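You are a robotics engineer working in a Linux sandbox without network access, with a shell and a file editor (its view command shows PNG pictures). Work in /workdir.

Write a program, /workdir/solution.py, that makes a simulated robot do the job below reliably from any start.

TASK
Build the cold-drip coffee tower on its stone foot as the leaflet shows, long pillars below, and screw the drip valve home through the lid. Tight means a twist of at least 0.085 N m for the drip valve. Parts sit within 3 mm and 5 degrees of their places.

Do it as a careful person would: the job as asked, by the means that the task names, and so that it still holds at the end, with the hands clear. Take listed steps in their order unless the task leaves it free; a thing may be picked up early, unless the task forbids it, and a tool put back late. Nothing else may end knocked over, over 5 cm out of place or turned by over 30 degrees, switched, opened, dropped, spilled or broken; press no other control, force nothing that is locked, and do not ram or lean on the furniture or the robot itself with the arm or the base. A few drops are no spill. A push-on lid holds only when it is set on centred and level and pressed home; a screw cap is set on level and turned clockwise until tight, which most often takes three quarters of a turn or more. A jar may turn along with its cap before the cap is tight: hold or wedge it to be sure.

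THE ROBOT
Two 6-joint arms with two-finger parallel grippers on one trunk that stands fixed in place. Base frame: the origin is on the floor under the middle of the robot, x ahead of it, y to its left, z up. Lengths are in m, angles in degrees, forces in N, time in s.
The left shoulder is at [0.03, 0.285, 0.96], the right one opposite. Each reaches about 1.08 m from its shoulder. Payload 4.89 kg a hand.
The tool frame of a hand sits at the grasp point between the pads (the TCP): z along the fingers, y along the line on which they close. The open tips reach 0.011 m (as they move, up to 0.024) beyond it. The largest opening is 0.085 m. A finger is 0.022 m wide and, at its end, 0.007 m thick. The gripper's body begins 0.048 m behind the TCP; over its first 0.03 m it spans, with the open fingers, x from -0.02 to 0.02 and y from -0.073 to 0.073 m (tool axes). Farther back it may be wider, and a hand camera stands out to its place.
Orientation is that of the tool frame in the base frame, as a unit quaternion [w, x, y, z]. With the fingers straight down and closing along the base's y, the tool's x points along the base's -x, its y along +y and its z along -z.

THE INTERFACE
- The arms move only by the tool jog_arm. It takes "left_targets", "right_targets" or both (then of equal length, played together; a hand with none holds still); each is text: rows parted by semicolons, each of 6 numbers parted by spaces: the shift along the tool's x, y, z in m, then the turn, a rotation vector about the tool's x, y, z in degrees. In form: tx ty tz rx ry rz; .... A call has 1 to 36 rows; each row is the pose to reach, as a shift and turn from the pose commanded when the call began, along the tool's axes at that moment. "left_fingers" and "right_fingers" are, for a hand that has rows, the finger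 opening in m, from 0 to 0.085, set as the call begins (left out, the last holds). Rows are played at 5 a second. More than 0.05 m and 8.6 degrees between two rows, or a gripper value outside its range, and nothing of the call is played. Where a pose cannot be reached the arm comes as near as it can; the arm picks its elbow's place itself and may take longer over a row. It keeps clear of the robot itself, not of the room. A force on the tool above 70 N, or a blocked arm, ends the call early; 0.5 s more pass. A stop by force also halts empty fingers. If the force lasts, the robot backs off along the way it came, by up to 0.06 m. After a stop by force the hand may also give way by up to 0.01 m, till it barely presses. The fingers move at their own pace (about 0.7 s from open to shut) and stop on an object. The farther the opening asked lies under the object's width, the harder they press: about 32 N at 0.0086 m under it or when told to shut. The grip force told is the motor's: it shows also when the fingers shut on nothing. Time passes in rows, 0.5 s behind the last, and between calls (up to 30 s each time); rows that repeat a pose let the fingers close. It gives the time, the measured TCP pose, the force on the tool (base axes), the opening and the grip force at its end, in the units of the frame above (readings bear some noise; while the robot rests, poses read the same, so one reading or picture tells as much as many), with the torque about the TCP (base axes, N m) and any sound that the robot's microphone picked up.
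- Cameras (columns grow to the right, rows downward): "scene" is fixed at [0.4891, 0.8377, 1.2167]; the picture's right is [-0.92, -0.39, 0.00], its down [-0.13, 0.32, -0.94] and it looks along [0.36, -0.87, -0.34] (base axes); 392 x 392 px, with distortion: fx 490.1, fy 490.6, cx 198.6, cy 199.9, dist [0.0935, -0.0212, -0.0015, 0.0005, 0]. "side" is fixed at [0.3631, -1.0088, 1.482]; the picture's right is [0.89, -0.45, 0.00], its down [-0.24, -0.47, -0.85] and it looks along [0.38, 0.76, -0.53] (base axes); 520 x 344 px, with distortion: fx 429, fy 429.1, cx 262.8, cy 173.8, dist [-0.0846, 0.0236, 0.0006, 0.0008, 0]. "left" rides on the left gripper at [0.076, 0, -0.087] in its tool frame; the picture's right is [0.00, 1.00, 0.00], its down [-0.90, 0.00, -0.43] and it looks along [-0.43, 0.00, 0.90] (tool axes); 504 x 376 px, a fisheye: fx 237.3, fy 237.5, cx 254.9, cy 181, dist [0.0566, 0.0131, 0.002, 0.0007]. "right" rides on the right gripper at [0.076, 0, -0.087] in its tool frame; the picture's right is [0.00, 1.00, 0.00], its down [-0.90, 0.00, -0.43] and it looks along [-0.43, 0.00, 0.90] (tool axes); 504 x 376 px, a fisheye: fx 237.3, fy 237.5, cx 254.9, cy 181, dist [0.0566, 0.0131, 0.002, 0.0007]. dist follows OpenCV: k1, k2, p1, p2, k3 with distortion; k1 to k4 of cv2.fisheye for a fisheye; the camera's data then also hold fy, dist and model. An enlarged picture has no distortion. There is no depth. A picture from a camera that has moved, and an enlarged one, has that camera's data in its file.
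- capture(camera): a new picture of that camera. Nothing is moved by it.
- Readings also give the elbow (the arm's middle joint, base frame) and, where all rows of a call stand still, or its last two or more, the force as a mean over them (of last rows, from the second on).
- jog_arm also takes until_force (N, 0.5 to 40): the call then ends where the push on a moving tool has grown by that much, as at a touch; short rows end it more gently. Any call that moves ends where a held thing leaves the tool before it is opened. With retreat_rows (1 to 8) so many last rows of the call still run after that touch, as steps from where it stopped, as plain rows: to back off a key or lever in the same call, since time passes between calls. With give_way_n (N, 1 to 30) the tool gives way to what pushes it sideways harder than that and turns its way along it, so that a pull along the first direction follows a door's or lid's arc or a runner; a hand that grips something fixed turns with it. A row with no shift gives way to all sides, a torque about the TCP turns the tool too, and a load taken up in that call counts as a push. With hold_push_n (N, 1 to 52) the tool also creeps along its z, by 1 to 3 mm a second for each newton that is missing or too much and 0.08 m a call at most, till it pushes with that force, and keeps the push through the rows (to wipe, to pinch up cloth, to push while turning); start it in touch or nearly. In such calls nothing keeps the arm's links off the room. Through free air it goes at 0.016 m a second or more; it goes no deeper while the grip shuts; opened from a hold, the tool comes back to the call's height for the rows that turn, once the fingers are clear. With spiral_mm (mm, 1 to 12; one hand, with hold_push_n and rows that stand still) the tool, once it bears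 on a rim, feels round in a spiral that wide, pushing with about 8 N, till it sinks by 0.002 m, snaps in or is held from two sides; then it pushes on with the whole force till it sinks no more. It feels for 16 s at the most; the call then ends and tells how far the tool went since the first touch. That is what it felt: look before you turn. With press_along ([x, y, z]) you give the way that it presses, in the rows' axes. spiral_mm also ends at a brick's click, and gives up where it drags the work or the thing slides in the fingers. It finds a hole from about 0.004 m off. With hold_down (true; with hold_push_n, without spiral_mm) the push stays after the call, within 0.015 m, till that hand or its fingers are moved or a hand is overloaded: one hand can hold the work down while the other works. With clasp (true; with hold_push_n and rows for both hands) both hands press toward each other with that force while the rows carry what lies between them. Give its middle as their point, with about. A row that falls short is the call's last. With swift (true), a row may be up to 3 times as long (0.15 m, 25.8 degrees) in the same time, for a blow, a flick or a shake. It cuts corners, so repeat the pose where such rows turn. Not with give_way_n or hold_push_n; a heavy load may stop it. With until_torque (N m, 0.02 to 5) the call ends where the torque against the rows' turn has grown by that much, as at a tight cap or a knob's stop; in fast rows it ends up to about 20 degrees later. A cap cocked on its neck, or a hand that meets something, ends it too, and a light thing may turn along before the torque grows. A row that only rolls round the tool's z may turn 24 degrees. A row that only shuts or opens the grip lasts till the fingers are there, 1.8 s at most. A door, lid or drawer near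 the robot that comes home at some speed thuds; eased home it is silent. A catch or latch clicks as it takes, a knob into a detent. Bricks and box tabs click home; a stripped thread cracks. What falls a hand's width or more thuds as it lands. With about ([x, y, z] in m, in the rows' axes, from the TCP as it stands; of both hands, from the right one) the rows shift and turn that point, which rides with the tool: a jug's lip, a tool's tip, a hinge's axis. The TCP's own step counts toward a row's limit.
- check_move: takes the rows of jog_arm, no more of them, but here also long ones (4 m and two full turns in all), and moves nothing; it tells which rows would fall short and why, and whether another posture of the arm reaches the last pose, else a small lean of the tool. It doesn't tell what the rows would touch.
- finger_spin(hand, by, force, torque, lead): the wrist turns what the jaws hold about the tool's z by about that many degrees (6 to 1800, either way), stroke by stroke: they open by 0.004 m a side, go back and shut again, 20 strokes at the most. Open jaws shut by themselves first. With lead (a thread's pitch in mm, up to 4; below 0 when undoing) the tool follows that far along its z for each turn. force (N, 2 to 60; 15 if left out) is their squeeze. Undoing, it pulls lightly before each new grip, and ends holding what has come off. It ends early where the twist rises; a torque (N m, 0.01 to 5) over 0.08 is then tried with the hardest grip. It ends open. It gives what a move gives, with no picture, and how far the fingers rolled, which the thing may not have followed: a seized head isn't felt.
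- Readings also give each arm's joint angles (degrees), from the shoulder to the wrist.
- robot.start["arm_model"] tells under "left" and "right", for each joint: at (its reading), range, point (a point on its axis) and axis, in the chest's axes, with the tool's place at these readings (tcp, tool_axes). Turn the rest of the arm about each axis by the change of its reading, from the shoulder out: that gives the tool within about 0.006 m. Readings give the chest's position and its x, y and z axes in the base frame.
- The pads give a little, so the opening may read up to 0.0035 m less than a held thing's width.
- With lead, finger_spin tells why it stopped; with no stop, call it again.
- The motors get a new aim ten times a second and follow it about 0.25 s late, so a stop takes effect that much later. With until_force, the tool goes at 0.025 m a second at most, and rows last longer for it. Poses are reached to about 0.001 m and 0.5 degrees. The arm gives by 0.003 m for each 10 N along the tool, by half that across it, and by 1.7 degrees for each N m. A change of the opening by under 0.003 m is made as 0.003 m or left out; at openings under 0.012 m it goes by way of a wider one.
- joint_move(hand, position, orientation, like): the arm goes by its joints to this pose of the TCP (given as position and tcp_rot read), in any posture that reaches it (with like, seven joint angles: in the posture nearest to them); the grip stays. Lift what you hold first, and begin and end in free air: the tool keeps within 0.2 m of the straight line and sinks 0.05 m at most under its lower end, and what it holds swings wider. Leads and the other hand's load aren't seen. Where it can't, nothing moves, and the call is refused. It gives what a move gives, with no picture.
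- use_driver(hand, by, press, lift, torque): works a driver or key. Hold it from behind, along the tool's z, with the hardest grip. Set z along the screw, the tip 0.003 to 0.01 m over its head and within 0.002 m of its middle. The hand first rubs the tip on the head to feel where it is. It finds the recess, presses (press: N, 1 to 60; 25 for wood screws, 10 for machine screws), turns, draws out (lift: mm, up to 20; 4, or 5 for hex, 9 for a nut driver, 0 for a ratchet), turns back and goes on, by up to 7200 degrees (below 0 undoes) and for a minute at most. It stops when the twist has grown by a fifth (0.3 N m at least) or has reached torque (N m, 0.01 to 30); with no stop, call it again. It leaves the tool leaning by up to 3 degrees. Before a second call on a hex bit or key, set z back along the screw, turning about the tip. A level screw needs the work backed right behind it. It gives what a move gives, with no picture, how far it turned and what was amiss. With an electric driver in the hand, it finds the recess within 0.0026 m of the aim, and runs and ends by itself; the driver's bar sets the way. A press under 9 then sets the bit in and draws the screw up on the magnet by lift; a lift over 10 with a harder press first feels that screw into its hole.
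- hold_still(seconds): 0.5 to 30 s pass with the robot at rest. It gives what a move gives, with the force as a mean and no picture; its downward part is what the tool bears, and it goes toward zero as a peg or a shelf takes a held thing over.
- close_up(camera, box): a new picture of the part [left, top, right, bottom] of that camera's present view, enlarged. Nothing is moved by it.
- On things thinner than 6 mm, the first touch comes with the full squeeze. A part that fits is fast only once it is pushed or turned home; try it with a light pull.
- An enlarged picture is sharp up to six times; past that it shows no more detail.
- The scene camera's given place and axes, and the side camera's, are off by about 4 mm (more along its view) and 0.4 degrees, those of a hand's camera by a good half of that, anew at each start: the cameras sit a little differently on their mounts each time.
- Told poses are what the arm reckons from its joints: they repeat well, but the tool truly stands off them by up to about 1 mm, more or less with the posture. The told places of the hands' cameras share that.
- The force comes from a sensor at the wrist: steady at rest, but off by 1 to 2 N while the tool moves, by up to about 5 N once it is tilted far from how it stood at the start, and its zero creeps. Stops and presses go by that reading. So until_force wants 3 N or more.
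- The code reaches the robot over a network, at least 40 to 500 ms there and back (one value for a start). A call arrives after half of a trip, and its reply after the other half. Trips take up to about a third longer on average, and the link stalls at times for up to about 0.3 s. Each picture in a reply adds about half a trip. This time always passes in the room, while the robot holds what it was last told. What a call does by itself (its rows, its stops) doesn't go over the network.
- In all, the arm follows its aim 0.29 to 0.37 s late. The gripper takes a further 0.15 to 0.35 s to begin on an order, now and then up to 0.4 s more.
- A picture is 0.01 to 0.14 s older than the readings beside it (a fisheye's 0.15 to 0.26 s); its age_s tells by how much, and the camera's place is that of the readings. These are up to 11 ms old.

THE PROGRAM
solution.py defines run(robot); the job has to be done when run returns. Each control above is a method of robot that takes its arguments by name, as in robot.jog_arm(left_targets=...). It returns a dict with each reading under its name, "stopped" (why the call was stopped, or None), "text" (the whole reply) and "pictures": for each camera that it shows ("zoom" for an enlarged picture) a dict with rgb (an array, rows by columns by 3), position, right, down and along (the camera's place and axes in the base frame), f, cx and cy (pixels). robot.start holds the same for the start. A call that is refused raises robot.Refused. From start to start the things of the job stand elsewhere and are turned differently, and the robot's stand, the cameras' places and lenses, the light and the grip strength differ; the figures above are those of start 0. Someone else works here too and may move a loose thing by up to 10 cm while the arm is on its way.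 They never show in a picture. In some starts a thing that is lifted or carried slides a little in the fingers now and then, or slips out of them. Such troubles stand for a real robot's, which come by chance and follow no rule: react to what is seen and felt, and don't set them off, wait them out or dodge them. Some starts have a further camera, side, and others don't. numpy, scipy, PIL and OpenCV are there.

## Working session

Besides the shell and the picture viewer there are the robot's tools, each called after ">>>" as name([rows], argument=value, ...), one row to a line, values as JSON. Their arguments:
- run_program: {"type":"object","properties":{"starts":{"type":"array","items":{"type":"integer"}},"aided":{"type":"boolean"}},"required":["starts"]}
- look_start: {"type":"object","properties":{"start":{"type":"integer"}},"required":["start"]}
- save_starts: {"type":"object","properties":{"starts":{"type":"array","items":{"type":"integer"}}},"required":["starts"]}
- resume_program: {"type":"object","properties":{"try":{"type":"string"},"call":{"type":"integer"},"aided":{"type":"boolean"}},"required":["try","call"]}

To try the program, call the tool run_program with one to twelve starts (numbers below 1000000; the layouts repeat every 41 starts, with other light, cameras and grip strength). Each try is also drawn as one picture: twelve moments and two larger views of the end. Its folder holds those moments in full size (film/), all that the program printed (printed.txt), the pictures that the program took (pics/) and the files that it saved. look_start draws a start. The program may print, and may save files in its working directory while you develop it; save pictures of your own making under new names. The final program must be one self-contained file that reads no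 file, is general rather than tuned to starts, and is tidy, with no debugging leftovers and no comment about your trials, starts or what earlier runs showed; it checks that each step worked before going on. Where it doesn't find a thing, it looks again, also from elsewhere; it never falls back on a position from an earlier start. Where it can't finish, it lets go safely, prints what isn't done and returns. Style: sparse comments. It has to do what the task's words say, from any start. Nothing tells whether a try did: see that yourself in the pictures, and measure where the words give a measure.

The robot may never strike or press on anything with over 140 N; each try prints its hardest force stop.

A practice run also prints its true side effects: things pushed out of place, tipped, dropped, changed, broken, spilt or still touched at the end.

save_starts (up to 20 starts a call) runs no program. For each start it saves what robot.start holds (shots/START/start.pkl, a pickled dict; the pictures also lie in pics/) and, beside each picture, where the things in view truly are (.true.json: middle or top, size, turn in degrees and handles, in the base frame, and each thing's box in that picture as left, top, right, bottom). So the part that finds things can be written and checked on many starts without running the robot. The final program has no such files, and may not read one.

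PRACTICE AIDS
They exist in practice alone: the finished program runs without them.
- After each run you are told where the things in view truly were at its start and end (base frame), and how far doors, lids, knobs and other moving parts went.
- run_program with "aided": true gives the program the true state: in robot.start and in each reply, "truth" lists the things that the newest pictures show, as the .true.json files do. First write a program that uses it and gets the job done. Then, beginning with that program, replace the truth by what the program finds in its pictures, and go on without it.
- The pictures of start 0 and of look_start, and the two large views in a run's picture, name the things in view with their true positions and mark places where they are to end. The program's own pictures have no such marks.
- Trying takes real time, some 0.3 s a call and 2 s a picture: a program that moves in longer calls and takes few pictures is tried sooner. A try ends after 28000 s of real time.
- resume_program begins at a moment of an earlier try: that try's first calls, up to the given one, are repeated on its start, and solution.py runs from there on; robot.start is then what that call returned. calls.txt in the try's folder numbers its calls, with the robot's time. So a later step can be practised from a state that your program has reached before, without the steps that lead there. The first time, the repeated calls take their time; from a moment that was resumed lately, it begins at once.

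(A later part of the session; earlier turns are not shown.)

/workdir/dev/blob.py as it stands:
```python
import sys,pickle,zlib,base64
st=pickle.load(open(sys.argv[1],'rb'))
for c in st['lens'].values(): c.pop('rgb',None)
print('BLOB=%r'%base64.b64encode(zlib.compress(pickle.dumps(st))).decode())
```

```bash
cd /workdir; ls dev /tmp/blob.py; diff solution.py dev/solution_033.py; cat mk.sh; cat dev/r7.py dev/q.py
```

```text
/tmp/blob.py

dev:
blob.py
cover.py
drop.py
e1.py
e10.py
e11.py
e2.py
e3.py
e4.py
e5.py
e6.py
e7.py
e8.py
e9.py
edge.py
edge2.py
explib.py
f1.py
hooks.py
last.sh
layouts.py
lib.py
q.py
r1.py
r2.py
r3.py
r4.py
r5.py
r6.py
r7.py
retry.py
rk.py
s1.py
sheet.py
sim.py
simfall.py
solution_028.py
solution_033.py
src_v1
src_v2
src_v3
src_v4
src_v5
src_v6
src_v7
t1.py
t2.py
t3.py
t4.py
t5.py
v2.py
v3.py
v4.py
x1.py
684c684
<         for _ in range(20):
---
>         for _ in range(6):
1613,1614c1613,1614
<     def fasten(self, valve, lid, globe):
<         """Screws the valve home, after a new look and with a new hold whenever that goes wrong."""
---
>     def screw(self, valve, lid, globe):
>         """Screws the valve home while the other hand holds the globe. Returns the twist that it took."""
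1616,1627d1615
<         for attempts_left in (2, 1, 0):
<             try:
<                 return self.screw(hand, valve, lid, globe)
<             except Trouble as trouble:
<                 if not attempts_left:
<                     raise
<                 print(f'Trying again: {trouble}.')
<             self.watch(OTHER[hand], lid.base)
<             self.sits(valve, Seat('valve', [lid, globe], UP * -69 * MM))
< 
<     def screw(self, hand, valve, lid, globe):
<         """Turns the valve tight while the other hand holds the globe. Returns the twist that it took."""
1700c1688
<         twist = self.fasten(valve, lid, globe)
---
>         twist = self.screw(valve, lid, globe)
#!/bin/bash
# mk.sh [dev files...] : build solution.py
cd /workdir; cat src/[a-z]_*.py "$@" > solution.py; python3 -c "import solution"
def run(robot):
    j=restore(robot,BLOB); j.call('hold_still',seconds=.5); globe,lid,valve=j.parts[-3:]
    T=shifted(j.tool('left'),UP*.006); print('# left F',f1(j.force('left'),1),f1(T[:3,2],1),j.width('left'),j.width('right'))
    def saddle(*a): del j.saddle; return T,shifted(T,-.09*unit(flat(T[:3,2])))
    def knob(*a): del j.go_to_knob
    def trav(*a,**k): del j.travel
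    def bear(*a): del j.bear_down
    j.saddle,j.go_to_knob,j.travel,j.bear_down=saddle,knob,trav,bear
    j.rest('right',KNOB_OPEN,rows=4)
    print('Twist %.2f'%j.fasten(valve,lid,globe)); j.stand_clear()

run=quiet(run)
```

```bash
cd /workdir; ./mk.sh dev/hooks.py /tmp/blob.py dev/r7.py dev/q.py
```

```text
(no output)
```

>>> resume_program(try="033_start89", call=552, aided=true)

```text
start 89: the program ran to its end; ended at 1602 s after 200 calls; force stops 0; side effects: none; picture: runs/034_start89/film.png
truly, at the start (base frame, m): tower foot middle [0.835, -0.08, 0.752], turned -90.0 degrees; long pillar middle [0.945, -0.245, 0.812], turned -90.0 degrees; long pillar middle [0.945, -0.315, 0.812], turned -90.0 degrees; long pillar middle [0.945, -0.385, 0.812], turned -90.0 degrees; ring shelf middle [0.821, 0.138, 0.757], turned -94.0 degrees; short pillar middle [0.88, -0.245, 0.795], turned -90.0 degrees; short pillar middle [0.88, -0.315, 0.795], turned -90.0 degrees; short pillar middle [0.88, -0.385, 0.795], turned -90.0 degrees; ring shelf middle [0.966, 0.261, 0.757], turned -94.0 degrees; coffee carafe middle [0.819, 0.326, 0.791], turned -26.0 degrees; grounds beaker middle [0.794, -0.255, 0.786], turned -90.0 degrees; stemmed filter middle [1.018, -0.335, 0.785], turned -72.0 degrees; water globe middle [0.99, 0.022, 0.786], turned 179.0 degrees; globe lid middle [0.969, -0.448, 0.761], turned -36.0 degrees; drip valve middle [0.792, -0.45, 0.803], turned 90.0 degrees; pillar board middle [0.86, -0.355, 0.756], turned -90.0 degrees
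truly, at the end (base frame, m): tower foot middle [0.835, -0.08, 0.752], turned -90.0 degrees; long pillar middle [0.897, -0.079, 0.819], turned -56.0 degrees; long pillar middle [0.804, -0.026, 0.819], turned -8.0 degrees; long pillar middle [0.805, -0.133, 0.819], turned -45.0 degrees; ring shelf middle [0.836, -0.079, 0.883], turned -90.0 degrees; short pillar middle [0.898, -0.079, 0.929], turned -66.0 degrees; short pillar middle [0.804, -0.026, 0.929], turned -91.0 degrees; short pillar middle [0.805, -0.133, 0.929], turned -66.0 degrees; ring shelf middle [0.836, -0.079, 0.976], turned -89.0 degrees; coffee carafe middle [0.834, -0.08, 0.803], turned -50.0 degrees; grounds beaker middle [0.835, -0.079, 0.894], turned -77.0 degrees; stemmed filter middle [0.835, -0.079, 0.905], turned -48.0 degrees; water globe middle [0.837, -0.079, 1.01], turned 175.0 degrees; globe lid middle [0.837, -0.079, 1.057], turned -33.0 degrees; drip valve middle [0.837, -0.079, 1.029], turned 98.0 degrees
Trying again: jog_arm was refused: row 1 steps farther than a row can; nothing moved.
Trying again: the valve is not seen to sit home.
Twist 0.28
```

```bash
cd /workdir; ./mk.sh; grep -c -E "truth|BLOB|restore\(|quiet\(" solution.py; tail -20 solution.py
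```

```text
0
        for hand in HANDS:
            with contextlib.suppress(Trouble):
                if self.held(hand):
                    self.put_down(self.held(hand))
            try:
                self.park(hand)
            except Trouble as trouble:
                print(f'The {hand} hand stays where it is: {trouble}.')


def run(robot):
    job = Job(robot)
    try:
        job.build()
    except Exception as trouble:
        placed = [part.kind for part in job.built]
        missing = [kind for kind, (count, _) in KIT.items() if placed.count(kind) < count]
        print(f'Not finished: {trouble}. Still to be set: {", ".join(missing) or "nothing"}. '
              'The valve is not known to be tight and home.')
    job.stand_clear()
```

>>> run_program(starts=[98,99,100,101,102,103,104,105,106,107])

```text
start 98: the program ran to its end; ended at 1130 s after 474 calls; force stops 0; side effects: none; picture: runs/035_start98/film.png
truly, at the start (base frame, m): tower foot middle [0.785, -0.03, 0.752], turned -90.0 degrees; long pillar middle [0.895, -0.195, 0.812], turned -90.0 degrees; long pillar middle [0.895, -0.265, 0.812], turned -90.0 degrees; long pillar middle [0.895, -0.335, 0.812], turned -90.0 degrees; ring shelf middle [0.782, 0.179, 0.757], turned -90.0 degrees; short pillar middle [0.83, -0.195, 0.795], turned -90.0 degrees; short pillar middle [0.83, -0.265, 0.795], turned -90.0 degrees; short pillar middle [0.83, -0.335, 0.795], turned -90.0 degrees; ring shelf middle [0.918, 0.311, 0.757], turned -90.0 degrees; coffee carafe middle [0.761, 0.37, 0.791], turned 46.0 degrees; grounds beaker middle [0.744, -0.205, 0.786], turned -90.0 degrees; stemmed filter middle [0.754, -0.345, 0.793], turned -80.0 degrees; water globe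 middle [0.949, -0.084, 0.781], turned -15.0 degrees; globe lid middle [0.964, -0.343, 0.753], turned -156.0 degrees; drip valve middle [0.742, -0.4, 0.803], turned 90.0 degrees; wide glassware board middle [0.85, 0.245, 0.744], turned -90.0 degrees
truly, at the end (base frame, m): tower foot middle [0.785, -0.03, 0.752], turned -90.0 degrees; long pillar middle [0.847, -0.029, 0.819], turned -66.0 degrees; long pillar middle [0.754, 0.024, 0.819], turned -5.0 degrees; long pillar middle [0.754, -0.083, 0.819], turned -54.0 degrees; ring shelf middle [0.785, -0.029, 0.883], turned -90.0 degrees; short pillar middle [0.846, -0.028, 0.929], turned -65.0 degrees; short pillar middle [0.753, 0.025, 0.929], turned -90.0 degrees; short pillar middle [0.754, -0.083, 0.929], turned -77.0 degrees; ring shelf middle [0.784, -0.029, 0.976], turned -89.0 degrees; coffee carafe middle [0.785, -0.029, 0.803], turned 10.0 degrees; grounds beaker middle [0.785, -0.03, 0.894], turned -78.0 degrees; stemmed filter middle [0.784, -0.029, 0.905], turned -104.0 degrees; water globe middle [0.785, -0.029, 1.01], turned -49.0 degrees; globe lid middle [0.784, -0.03, 1.057], turned -129.0 degrees; drip valve middle [0.785, -0.029, 1.029], turned 116.0 degrees
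The tower stands, and the valve is tight at 0.31 N m.

start 99: the program ran to its end; ended at 1020 s after 475 calls; force stops 0; side effects: none; picture: runs/035_start99/film.png
truly, at the start (base frame, m): tower foot middle [0.785, -0.08, 0.752], turned -90.0 degrees; long pillar middle [0.895, -0.245, 0.812], turned -90.0 degrees; long pillar middle [0.895, -0.315, 0.812], turned -90.0 degrees; long pillar middle [0.895, -0.385, 0.812], turned -90.0 degrees; ring shelf middle [0.782, 0.155, 0.757], turned -92.0 degrees; short pillar middle [0.83, -0.245, 0.795], turned -90.0 degrees; short pillar middle [0.83, -0.315, 0.795], turned -90.0 degrees; short pillar middle [0.83, -0.385, 0.795], turned -90.0 degrees; ring shelf middle [0.923, 0.281, 0.757], turned -92.0 degrees; coffee carafe middle [0.76, 0.308, 0.791], turned -106.0 degrees; grounds beaker middle [0.744, -0.255, 0.786], turned -90.0 degrees; stemmed filter middle [0.968, -0.428, 0.785], turned 123.0 degrees; water globe middle [0.927, 0.069, 0.789], turned 4.0 degrees; globe lid middle [0.85, -0.465, 0.761], turned -90.0 degrees; drip valve middle [0.742, -0.45, 0.803], turned 90.0 degrees; pillar board middle [0.81, -0.355, 0.756], turned -90.0 degrees
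truly, at the end (base frame, m): tower foot middle [0.785, -0.08, 0.752], turned -90.0 degrees; long pillar middle [0.847, -0.08, 0.819], turned -67.0 degrees; long pillar middle [0.754, -0.026, 0.819], turned -6.0 degrees; long pillar middle [0.753, -0.133, 0.819], turned -54.0 degrees; ring shelf middle [0.785, -0.079, 0.883], turned -91.0 degrees; short pillar middle [0.847, -0.08, 0.929], turned -68.0 degrees; short pillar middle [0.754, -0.025, 0.929], turned -91.0 degrees; short pillar middle [0.753, -0.133, 0.93], turned -67.0 degrees; ring shelf middle [0.785, -0.079, 0.976], turned -91.0 degrees; coffee carafe middle [0.785, -0.08, 0.803], turned -130.0 degrees; grounds beaker middle [0.784, -0.08, 0.894], turned -78.0 degrees; stemmed filter middle [0.784, -0.08, 0.905], turned 146.0 degrees; water globe middle [0.785, -0.08, 1.01], turned -13.0 degrees; globe lid middle [0.785, -0.08, 1.057], turned -94.0 degrees; drip valve middle [0.785, -0.08, 1.029], turned 109.0 degrees
The tower stands, and the valve is tight at 0.26 N m.

start 100: the program ran to its end; ended at 1060 s after 500 calls; force stops 0; side effects: none; picture: runs/035_start100/film.png
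truly, at the start (base frame, m): tower foot middle [0.785, -0.03, 0.752], turned -90.0 degrees; long pillar middle [0.895, -0.195, 0.812], turned -90.0 degrees; long pillar middle [0.895, -0.265, 0.812], turned -90.0 degrees; long pillar middle [0.895, -0.335, 0.812], turned -90.0 degrees; ring shelf middle [0.771, 0.167, 0.757], turned -88.0 degrees; short pillar middle [0.83, -0.195, 0.795], turned -90.0 degrees; short pillar middle [0.83, -0.265, 0.795], turned -90.0 degrees; short pillar middle [0.83, -0.335, 0.795], turned -90.0 degrees; ring shelf middle [0.902, 0.304, 0.757], turned -88.0 degrees; coffee carafe middle [0.759, 0.345, 0.791], turned -44.0 degrees; grounds beaker middle [0.744, -0.205, 0.786], turned -90.0 degrees; stemmed filter middle [0.778, -0.337, 0.793], turned 174.0 degrees; water globe middle [0.938, 0.141, 0.789], turned -88.0 degrees; globe lid middle [0.905, -0.425, 0.761], turned -93.0 degrees; drip valve middle [0.742, -0.4, 0.803], turned 90.0 degrees; pillar board middle [0.81, -0.305, 0.756], turned -90.0 degrees
truly, at the end (base frame, m): tower foot middle [0.785, -0.03, 0.752], turned -90.0 degrees; long pillar middle [0.847, -0.03, 0.819], turned -66.0 degrees; long pillar middle [0.753, 0.024, 0.819], turned -5.0 degrees; long pillar middle [0.754, -0.084, 0.819], turned -54.0 degrees; ring shelf middle [0.785, -0.03, 0.883], turned -90.0 degrees; short pillar middle [0.846, -0.03, 0.929], turned -66.0 degrees; short pillar middle [0.753, 0.024, 0.93], turned -90.0 degrees; short pillar middle [0.753, -0.084, 0.929], turned -78.0 degrees; ring shelf middle [0.784, -0.03, 0.976], turned -90.0 degrees; coffee carafe middle [0.785, -0.03, 0.803], turned -67.0 degrees; grounds beaker middle [0.784, -0.03, 0.894], turned -54.0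 degrees; stemmed filter middle [0.785, -0.03, 0.905], turned 173.0 degrees; water globe middle [0.785, -0.03, 1.01], turned -111.0 degrees; globe lid middle [0.784, -0.03, 1.057], turned -65.0 degrees; drip valve middle [0.785, -0.03, 1.029], turned 115.0 degrees
Trying again: the beaker is no longer where it was.
The tower stands, and the valve is tight at 0.21 N m.

start 101: the program ran to its end; ended at 1054 s after 477 calls; force stops 0; side effects: none; picture: runs/035_start101/film.png
truly, at the start (base frame, m): tower foot middle [0.785, -0.03, 0.752], turned -90.0 degrees; long pillar middle [0.895, -0.195, 0.812], turned -90.0 degrees; long pillar middle [0.895, -0.265, 0.812], turned -90.0 degrees; long pillar middle [0.895, -0.335, 0.812], turned -90.0 degrees; ring shelf middle [0.772, 0.196, 0.757], turned -93.0 degrees; short pillar middle [0.83, -0.195, 0.795], turned -90.0 degrees; short pillar middle [0.83, -0.265, 0.795], turned -90.0 degrees; short pillar middle [0.83, -0.335, 0.795], turned -90.0 degrees; ring shelf middle [0.915, 0.321, 0.757], turned -93.0 degrees; coffee carafe middle [0.772, 0.372, 0.791], turned 68.0 degrees; grounds beaker middle [0.744, -0.205, 0.786], turned -90.0 degrees; stemmed filter middle [0.745, -0.344, 0.793], turned -91.0 degrees; water globe middle [0.957, 0.069, 0.781], turned 174.0 degrees; globe lid middle [0.94, -0.433, 0.757], turned 135.0 degrees; drip valve middle [0.742, -0.4, 0.803], turned 90.0 degrees; wide glassware board middle [0.844, 0.259, 0.744], turned -93.0 degrees
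truly, at the end (base frame, m): tower foot middle [0.785, -0.03, 0.752], turned -90.0 degrees; long pillar middle [0.847, -0.03, 0.819], turned -66.0 degrees; long pillar middle [0.754, 0.024, 0.819], turned -6.0 degrees; long pillar middle [0.754, -0.084, 0.819], turned -54.0 degrees; ring shelf middle [0.785, -0.03, 0.883], turned -90.0 degrees; short pillar middle [0.847, -0.03, 0.929], turned -67.0 degrees; short pillar middle [0.754, 0.024, 0.929], turned -91.0 degrees; short pillar middle [0.753, -0.083, 0.929], turned -78.0 degrees; ring shelf middle [0.784, -0.03, 0.976], turned -90.0 degrees; coffee carafe middle [0.784, -0.03, 0.803], turned 32.0 degrees; grounds beaker middle [0.784, -0.029, 0.894], turned -78.0 degrees; stemmed filter middle [0.784, -0.029, 0.905], turned -69.0 degrees; water globe middle [0.784, -0.029, 1.01], turned 162.0 degrees; globe lid middle [0.784, -0.029, 1.057], turned 159.0 degrees; drip valve middle [0.784, -0.029, 1.029], turned 114.0 degrees
Trying again: the filter is no longer where it was.
The tower stands, and the valve is tight at 0.21 N m.

start 102: the program ran to its end; ended at 1025 s after 476 calls; force stops 0; side effects: none; picture: runs/035_start102/film.png
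truly, at the start (base frame, m): tower foot middle [0.785, -0.08, 0.752], turned -90.0 degrees; long pillar middle [0.895, -0.245, 0.812], turned -90.0 degrees; long pillar middle [0.895, -0.315, 0.812], turned -90.0 degrees; long pillar middle [0.895, -0.385, 0.812], turned -90.0 degrees; ring shelf middle [0.772, 0.135, 0.757], turned -92.0 degrees; short pillar middle [0.83, -0.245, 0.795], turned -90.0 degrees; short pillar middle [0.83, -0.315, 0.795], turned -90.0 degrees; short pillar middle [0.83, -0.385, 0.795], turned -90.0 degrees; ring shelf middle [0.933, 0.316, 0.757], turned -81.0 degrees; coffee carafe middle [0.746, 0.302, 0.791], turned -92.0 degrees; grounds beaker middle [0.744, -0.255, 0.786], turned -90.0 degrees; stemmed filter middle [0.742, -0.355, 0.793], turned -90.0 degrees; water globe middle [0.937, 0.097, 0.789], turned -92.0 degrees; globe lid middle [0.966, -0.383, 0.753], turned -4.0 degrees; drip valve middle [0.742, -0.45, 0.803], turned 90.0 degrees; pillar board middle [0.81, -0.355, 0.756], turned -90.0 degrees
truly, at the end (base frame, m): tower foot middle [0.785, -0.08, 0.752], turned -90.0 degrees; long pillar middle [0.847, -0.08, 0.819], turned -66.0 degrees; long pillar middle [0.754, -0.026, 0.819], turned -6.0 degrees; long pillar middle [0.753, -0.134, 0.819], turned -55.0 degrees; ring shelf middle [0.784, -0.08, 0.883], turned -90.0 degrees; short pillar middle [0.846, -0.081, 0.929], turned -66.0 degrees; short pillar middle [0.753, -0.027, 0.929], turned -91.0 degrees; short pillar middle [0.753, -0.134, 0.929], turned -66.0 degrees; ring shelf middle [0.784, -0.08, 0.976], turned -90.0 degrees; coffee carafe middle [0.785, -0.08, 0.803], turned -116.0 degrees; grounds beaker middle [0.785, -0.08, 0.894], turned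 -78.0 degrees; stemmed filter middle [0.784, -0.079, 0.905], turned -66.0 degrees; water globe middle [0.784, -0.08, 1.01], turned -106.0 degrees; globe lid middle [0.784, -0.08, 1.057], turned 23.0 degrees; drip valve middle [0.784, -0.08, 1.029], turned 112.0 degrees
The tower stands, and the valve is tight at 0.29 N m.

start 103: the program ran to its end; ended at 1116 s after 510 calls; force stops 0; side effects: none; picture: runs/035_start103/film.png
truly, at the start (base frame, m): tower foot middle [0.785, 0.02, 0.752], turned -90.0 degrees; long pillar middle [0.895, -0.145, 0.812], turned -90.0 degrees; long pillar middle [0.895, -0.215, 0.812], turned -90.0 degrees; long pillar middle [0.895, -0.285, 0.812], turned -90.0 degrees; ring shelf middle [0.782, 0.229, 0.757], turned -90.0 degrees; short pillar middle [0.83, -0.145, 0.795], turned -90.0 degrees; short pillar middle [0.83, -0.215, 0.795], turned -90.0 degrees; short pillar middle [0.83, -0.285, 0.795], turned -90.0 degrees; ring shelf middle [0.918, 0.361, 0.757], turned -90.0 degrees; coffee carafe middle [0.75, 0.395, 0.791], turned -90.0 degrees; grounds beaker middle [0.744, -0.155, 0.786], turned -90.0 degrees; stemmed filter middle [0.836, -0.363, 0.793], turned -57.0 degrees; water globe middle [0.95, 0.039, 0.781], turned -161.0 degrees; globe lid middle [0.935, -0.345, 0.758], turned -159.0 degrees; drip valve middle [0.742, -0.35, 0.803], turned 90.0 degrees; pillar board middle [0.81, -0.255, 0.756], turned -90.0 degrees
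truly, at the end (base frame, m): tower foot middle [0.785, 0.02, 0.752], turned -90.0 degrees; long pillar middle [0.847, 0.02, 0.819], turned -102.0 degrees; long pillar middle [0.754, 0.073, 0.819], turned 6.0 degrees; long pillar middle [0.754, -0.034, 0.819], turned -65.0 degrees; ring shelf middle [0.784, 0.02, 0.883], turned -90.0 degrees; short pillar middle [0.846, 0.02, 0.929], turned -113.0 degrees; short pillar middle [0.753, 0.073, 0.929], turned -78.0 degrees; short pillar middle [0.753, -0.034, 0.929], turned -78.0 degrees; ring shelf middle [0.784, 0.02, 0.976], turned -90.0 degrees; coffee carafe middle [0.784, 0.021, 0.803], turned -114.0 degrees; grounds beaker middle [0.784, 0.019, 0.894], turned -78.0 degrees; stemmed filter middle [0.784, 0.019, 0.905], turned -20.0 degrees; water globe middle [0.784, 0.02, 1.01], turned -159.0 degrees; globe lid middle [0.784, 0.02, 1.057], turned -123.0 degrees; drip valve middle [0.784, 0.02, 1.029], turned 127.0 degrees
Trying again: the valve slipped out of the fingers.
The tower stands, and the valve is tight at 0.30 N m.

start 104: the program ran to its end; ended at 1216 s after 548 calls; force stops 0; side effects: none; picture: runs/035_start104/film.png
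truly, at the start (base frame, m): tower foot middle [0.835, -0.03, 0.752], turned -90.0 degrees; long pillar middle [0.945, -0.195, 0.812], turned -90.0 degrees; long pillar middle [0.945, -0.265, 0.812], turned -90.0 degrees; long pillar middle [0.945, -0.335, 0.812], turned -90.0 degrees; ring shelf middle [0.83, 0.171, 0.757], turned -86.0 degrees; short pillar middle [0.88, -0.195, 0.795], turned -90.0 degrees; short pillar middle [0.88, -0.265, 0.795], turned -90.0 degrees; short pillar middle [0.88, -0.335, 0.795], turned -90.0 degrees; ring shelf middle [0.952, 0.376, 0.757], turned -161.0 degrees; coffee carafe middle [0.766, 0.354, 0.791], turned -112.0 degrees; grounds beaker middle [0.794, -0.205, 0.786], turned -90.0 degrees; stemmed filter middle [0.844, -0.396, 0.793], turned -86.0 degrees; water globe middle [0.998, 0.151, 0.789], turned -86.0 degrees; globe lid middle [0.936, -0.423, 0.761], turned -72.0 degrees; drip valve middle [0.792, -0.4, 0.803], turned 90.0 degrees; wide glassware board middle [0.893, 0.242, 0.744], turned -86.0 degrees
truly, at the end (base frame, m): tower foot middle [0.835, -0.03, 0.752], turned -90.0 degrees; long pillar middle [0.897, -0.031, 0.819], turned -68.0 degrees; long pillar middle [0.805, 0.024, 0.819], turned -7.0 degrees; long pillar middle [0.804, -0.083, 0.819], turned -54.0 degrees; ring shelf middle [0.835, -0.03, 0.883], turned -91.0 degrees; short pillar middle [0.897, -0.031, 0.929], turned -68.0 degrees; short pillar middle [0.805, 0.024, 0.929], turned -97.0 degrees; short pillar middle [0.803, -0.083, 0.929], turned -67.0 degrees; ring shelf middle [0.835, -0.03, 0.976], turned 148.0 degrees; coffee carafe middle [0.835, -0.03, 0.803], turned -148.0 degrees; grounds beaker middle [0.835, -0.03, 0.894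], turned -79.0 degrees; stemmed filter middle [0.835, -0.03, 0.905], turned -62.0 degrees; water globe middle [0.835, -0.03, 1.01], turned -112.0 degrees; globe lid middle [0.835, -0.03, 1.057], turned -81.0 degrees; drip valve middle [0.835, -0.03, 1.029], turned 100.0 degrees
Trying again: the shelf slipped out of the fingers.
The shelf stopped short of its seat; trying again.
Trying again: the globe slipped out of the fingers.
The tower stands, and the valve is tight at 0.36 N m.

start 105: the program ran to its end; ended at 945 s after 472 calls; force stops 0; side effects: none; picture: runs/035_start105/film.png
truly, at the start (base frame, m): tower foot middle [0.785, 0.07, 0.752], turned -90.0 degrees; long pillar middle [0.895, -0.095, 0.812], turned -90.0 degrees; long pillar middle [0.895, -0.165, 0.812], turned -90.0 degrees; long pillar middle [0.895, -0.235, 0.812], turned -90.0 degrees; ring shelf middle [0.782, 0.279, 0.757], turned -90.0 degrees; short pillar middle [0.83, -0.095, 0.795], turned -90.0 degrees; short pillar middle [0.83, -0.165, 0.795], turned -90.0 degrees; short pillar middle [0.83, -0.235, 0.795], turned -90.0 degrees; ring shelf middle [0.918, 0.411, 0.757], turned -90.0 degrees; coffee carafe middle [0.762, 0.473, 0.791], turned 128.0 degrees; grounds beaker middle [0.744, -0.105, 0.786], turned -90.0 degrees; stemmed filter middle [0.742, -0.205, 0.793], turned -90.0 degrees; water globe middle [0.947, 0.168, 0.785], turned -55.0 degrees; globe lid middle [0.821, -0.333, 0.761], turned -40.0 degrees; drip valve middle [0.742, -0.3, 0.803], turned 90.0 degrees; pillar board middle [0.81, -0.205, 0.756], turned -90.0 degrees
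truly, at the end (base frame, m): tower foot middle [0.785, 0.07, 0.752], turned -90.0 degrees; long pillar middle [0.847, 0.07, 0.819], turned -102.0 degrees; long pillar middle [0.754, 0.124, 0.819], turned -42.0 degrees; long pillar middle [0.754, 0.016, 0.819], turned -66.0 degrees; ring shelf middle [0.785, 0.07, 0.883], turned -90.0 degrees; short pillar middle [0.847, 0.07, 0.929], turned -102.0 degrees; short pillar middle [0.753, 0.123, 0.929], turned -5.0 degrees; short pillar middle [0.754, 0.016, 0.929], turned -65.0 degrees; ring shelf middle [0.785, 0.07, 0.976], turned -89.0 degrees; coffee carafe middle [0.785, 0.071, 0.803], turned 104.0 degrees; grounds beaker middle [0.785, 0.07, 0.894], turned -78.0 degrees; stemmed filter middle [0.784, 0.07, 0.905], turned -66.0 degrees; water globe middle [0.785, 0.069, 1.01], turned -12.0 degrees; globe lid middle [0.785, 0.069, 1.057], turned -86.0 degrees; drip valve middle [0.785, 0.069, 1.029], turned 116.0 degrees
The tower stands, and the valve is tight at 0.23 N m.

start 106: the program ran to its end; ended at 1143 s after 500 calls; force stops 0; side effects: none; picture: runs/035_start106/film.png
truly, at the start (base frame, m): tower foot middle [0.785, -0.03, 0.752], turned -90.0 degrees; long pillar middle [0.895, -0.195, 0.812], turned -90.0 degrees; long pillar middle [0.895, -0.265, 0.812], turned -90.0 degrees; long pillar middle [0.895, -0.335, 0.812], turned -90.0 degrees; ring shelf middle [0.786, 0.168, 0.757], turned -87.0 degrees; short pillar middle [0.83, -0.195, 0.795], turned -90.0 degrees; short pillar middle [0.83, -0.265, 0.795], turned -90.0 degrees; short pillar middle [0.83, -0.335, 0.795], turned -90.0 degrees; ring shelf middle [0.915, 0.307, 0.757], turned -87.0 degrees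; coffee carafe middle [0.753, 0.372, 0.791], turned 6.0 degrees; grounds beaker middle [0.744, -0.205, 0.786], turned -90.0 degrees; stemmed filter middle [0.754, -0.347, 0.793], turned 5.0 degrees; water globe middle [0.947, -0.03, 0.781], turned -46.0 degrees; globe lid middle [1.049, -0.4, 0.753], turned -133.0 degrees; drip valve middle [0.742, -0.4, 0.803], turned 90.0 degrees; pillar board middle [0.81, -0.305, 0.756], turned -90.0 degrees
truly, at the end (base frame, m): tower foot middle [0.785, -0.03, 0.752], turned -90.0 degrees; long pillar middle [0.847, -0.029, 0.819], turned -54.0 degrees; long pillar middle [0.754, 0.024, 0.819], turned -6.0 degrees; long pillar middle [0.754, -0.083, 0.819], turned -54.0 degrees; ring shelf middle [0.785, -0.029, 0.883], turned -90.0 degrees; short pillar middle [0.847, -0.03, 0.929], turned -66.0 degrees; short pillar middle [0.754, 0.025, 0.929], turned -90.0 degrees; short pillar middle [0.753, -0.083, 0.929], turned -78.0 degrees; ring shelf middle [0.785, -0.029, 0.976], turned -90.0 degrees; coffee carafe middle [0.785, -0.03, 0.803], turned -30.0 degrees; grounds beaker middle [0.785, -0.029, 0.894], turned -79.0 degrees; stemmed filter middle [0.785, -0.029, 0.905], turned -33.0 degrees; water globe middle [0.785, -0.03, 1.01], turned -20.0 degrees; globe lid middle [0.785, -0.03, 1.057], turned -112.0 degrees; drip valve middle [0.785, -0.03, 1.029], turned 114.0 degrees
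Trying again: the globe is no longer where it was.
The tower stands, and the valve is tight at 0.26 N m.

start 107: the program ran to its end; ended at 1007 s after 473 calls; force stops 0; side effects: none; picture: runs/035_start107/film.png
truly, at the start (base frame, m): tower foot middle [0.785, -0.03, 0.752], turned -90.0 degrees; long pillar middle [0.895, -0.195, 0.812], turned -90.0 degrees; long pillar middle [0.895, -0.265, 0.812], turned -90.0 degrees; long pillar middle [0.895, -0.335, 0.812], turned -90.0 degrees; ring shelf middle [0.771, 0.176, 0.757], turned -89.0 degrees; short pillar middle [0.83, -0.195, 0.795], turned -90.0 degrees; short pillar middle [0.83, -0.265, 0.795], turned -90.0 degrees; short pillar middle [0.83, -0.335, 0.795], turned -90.0 degrees; ring shelf middle [0.953, 0.319, 0.757], turned 82.0 degrees; coffee carafe middle [0.787, 0.379, 0.791], turned 132.0 degrees; grounds beaker middle [0.744, -0.205, 0.786], turned -90.0 degrees; stemmed filter middle [0.742, -0.305, 0.793], turned -90.0 degrees; water globe middle [0.947, 0.063, 0.781], turned -42.0 degrees; globe lid middle [0.8, -0.434, 0.761], turned 173.0 degrees; drip valve middle [0.742, -0.4, 0.803], turned 90.0 degrees; pillar board middle [0.81, -0.305, 0.756], turned -90.0 degrees
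truly, at the end (base frame, m): tower foot middle [0.785, -0.03, 0.752], turned -90.0 degrees; long pillar middle [0.847, -0.03, 0.819], turned -66.0 degrees; long pillar middle [0.754, 0.024, 0.819], turned -6.0 degrees; long pillar middle [0.754, -0.084, 0.819], turned -53.0 degrees; ring shelf middle [0.786, -0.03, 0.883], turned -90.0 degrees; short pillar middle [0.847, -0.03, 0.929], turned -66.0 degrees; short pillar middle [0.754, 0.023, 0.929], turned -91.0 degrees; short pillar middle [0.755, -0.084, 0.929], turned -77.0 degrees; ring shelf middle [0.786, -0.03, 0.976], turned 30.0 degrees; coffee carafe middle [0.785, -0.03, 0.803], turned 96.0 degrees; grounds beaker middle [0.785, -0.03, 0.894], turned -78.0 degrees; stemmed filter middle [0.785, -0.031, 0.905], turned -78.0 degrees; water globe middle [0.786, -0.03, 1.01], turned -53.0 degrees; globe lid middle [0.786, -0.031, 1.057], turned 103.0 degrees; drip valve middle [0.786, -0.03, 1.029], turned 115.0 degrees
The tower stands, and the valve is tight at 0.27 N m.
```

```bash
cd /workdir; for d in runs/035_start*; do echo "== $d"; cat $d/printed.txt; done; ls runs/035_start104 runs/035_start104/film; cat src/[a-z]_*.py | cmp - solution.py && echo same; grep -n -E "open\(|pickle|truth|imwrite|\.save\(" solution.py; wc -l solution.py
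```

```text
== runs/035_start100
Trying again: the beaker is no longer where it was.
The tower stands, and the valve is tight at 0.21 N m.
== runs/035_start101
Trying again: the filter is no longer where it was.
The tower stands, and the valve is tight at 0.21 N m.
== runs/035_start102
The tower stands, and the valve is tight at 0.29 N m.
== runs/035_start103
Trying again: the valve slipped out of the fingers.
The tower stands, and the valve is tight at 0.30 N m.
== runs/035_start104
Trying again: the shelf slipped out of the fingers.
The shelf stopped short of its seat; trying again.
Trying again: the globe slipped out of the fingers.
The tower stands, and the valve is tight at 0.36 N m.
== runs/035_start105
The tower stands, and the valve is tight at 0.23 N m.
== runs/035_start106
Trying again: the globe is no longer where it was.
The tower stands, and the valve is tight at 0.26 N m.
== runs/035_start107
The tower stands, and the valve is tight at 0.27 N m.
== runs/035_start98
The tower stands, and the valve is tight at 0.31 N m.
== runs/035_start99
The tower stands, and the valve is tight at 0.26 N m.
runs/035_start104:
calls.txt
film
film.png
pics
printed.txt
solution.py

runs/035_start104/film:
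00_0s.png
01_41s.png
02_74s.png
03_150s.png
04_214s.png
05_297s.png
06_374s.png
07_529s.png
08_739s.png
09_965s.png
10_1073s.png
11_1216s.png
same
1724 solution.py
```

View /workdir/runs/035_start104/film.png

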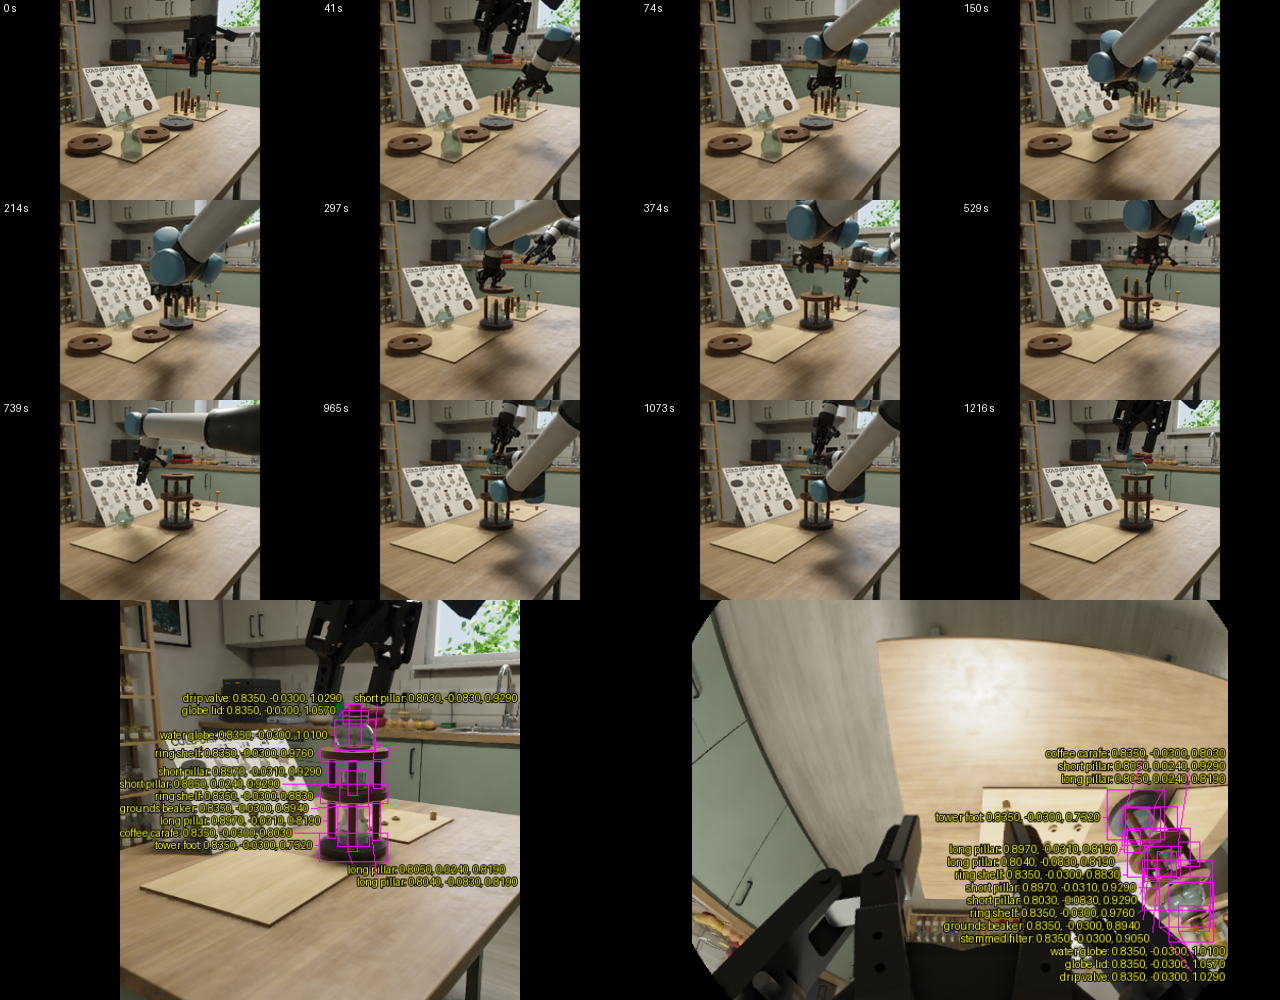

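View /workdir/runs/035_start103/film.png

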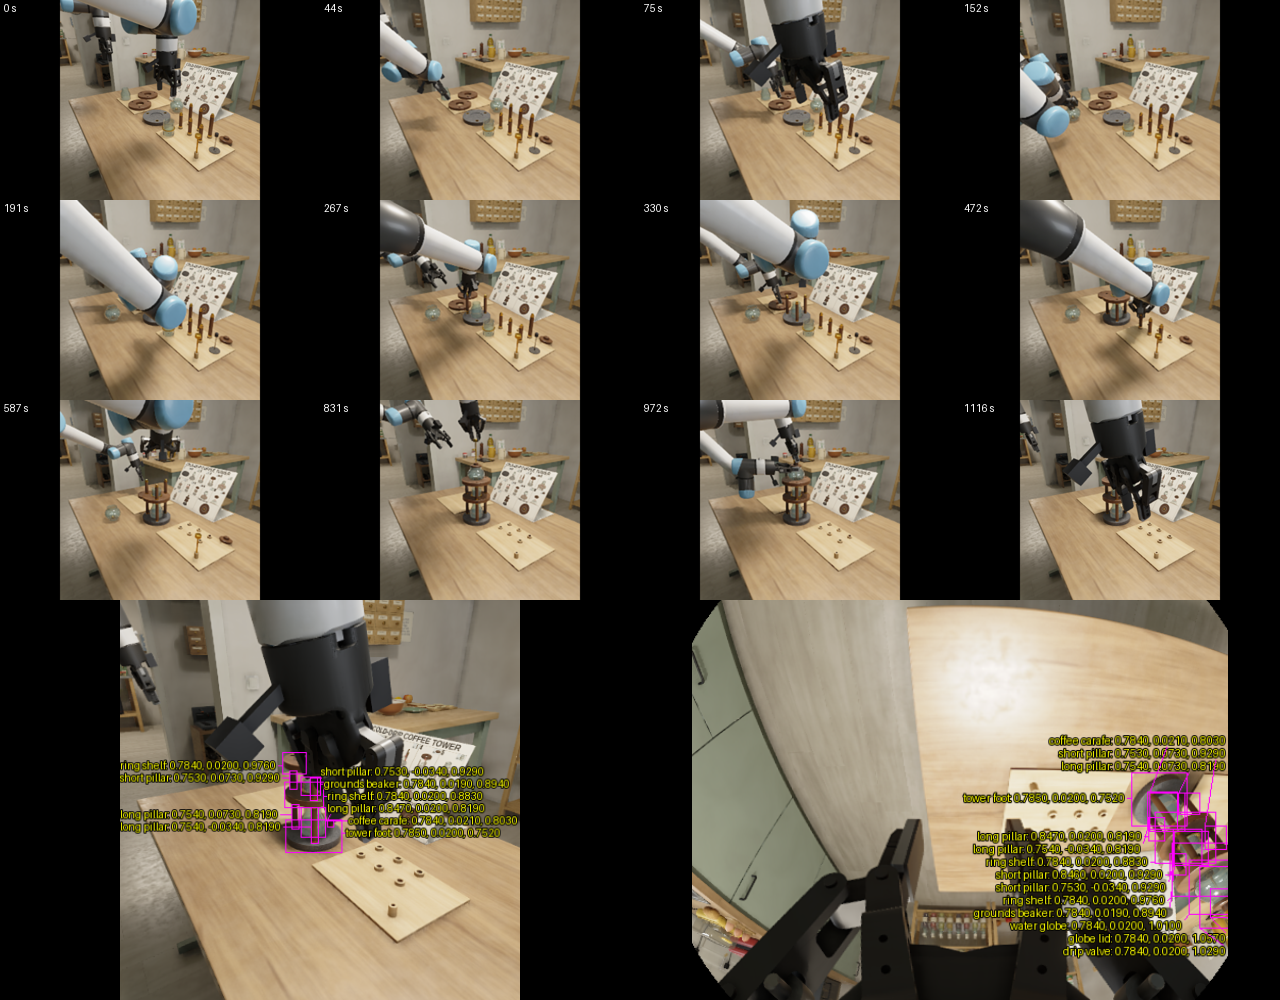

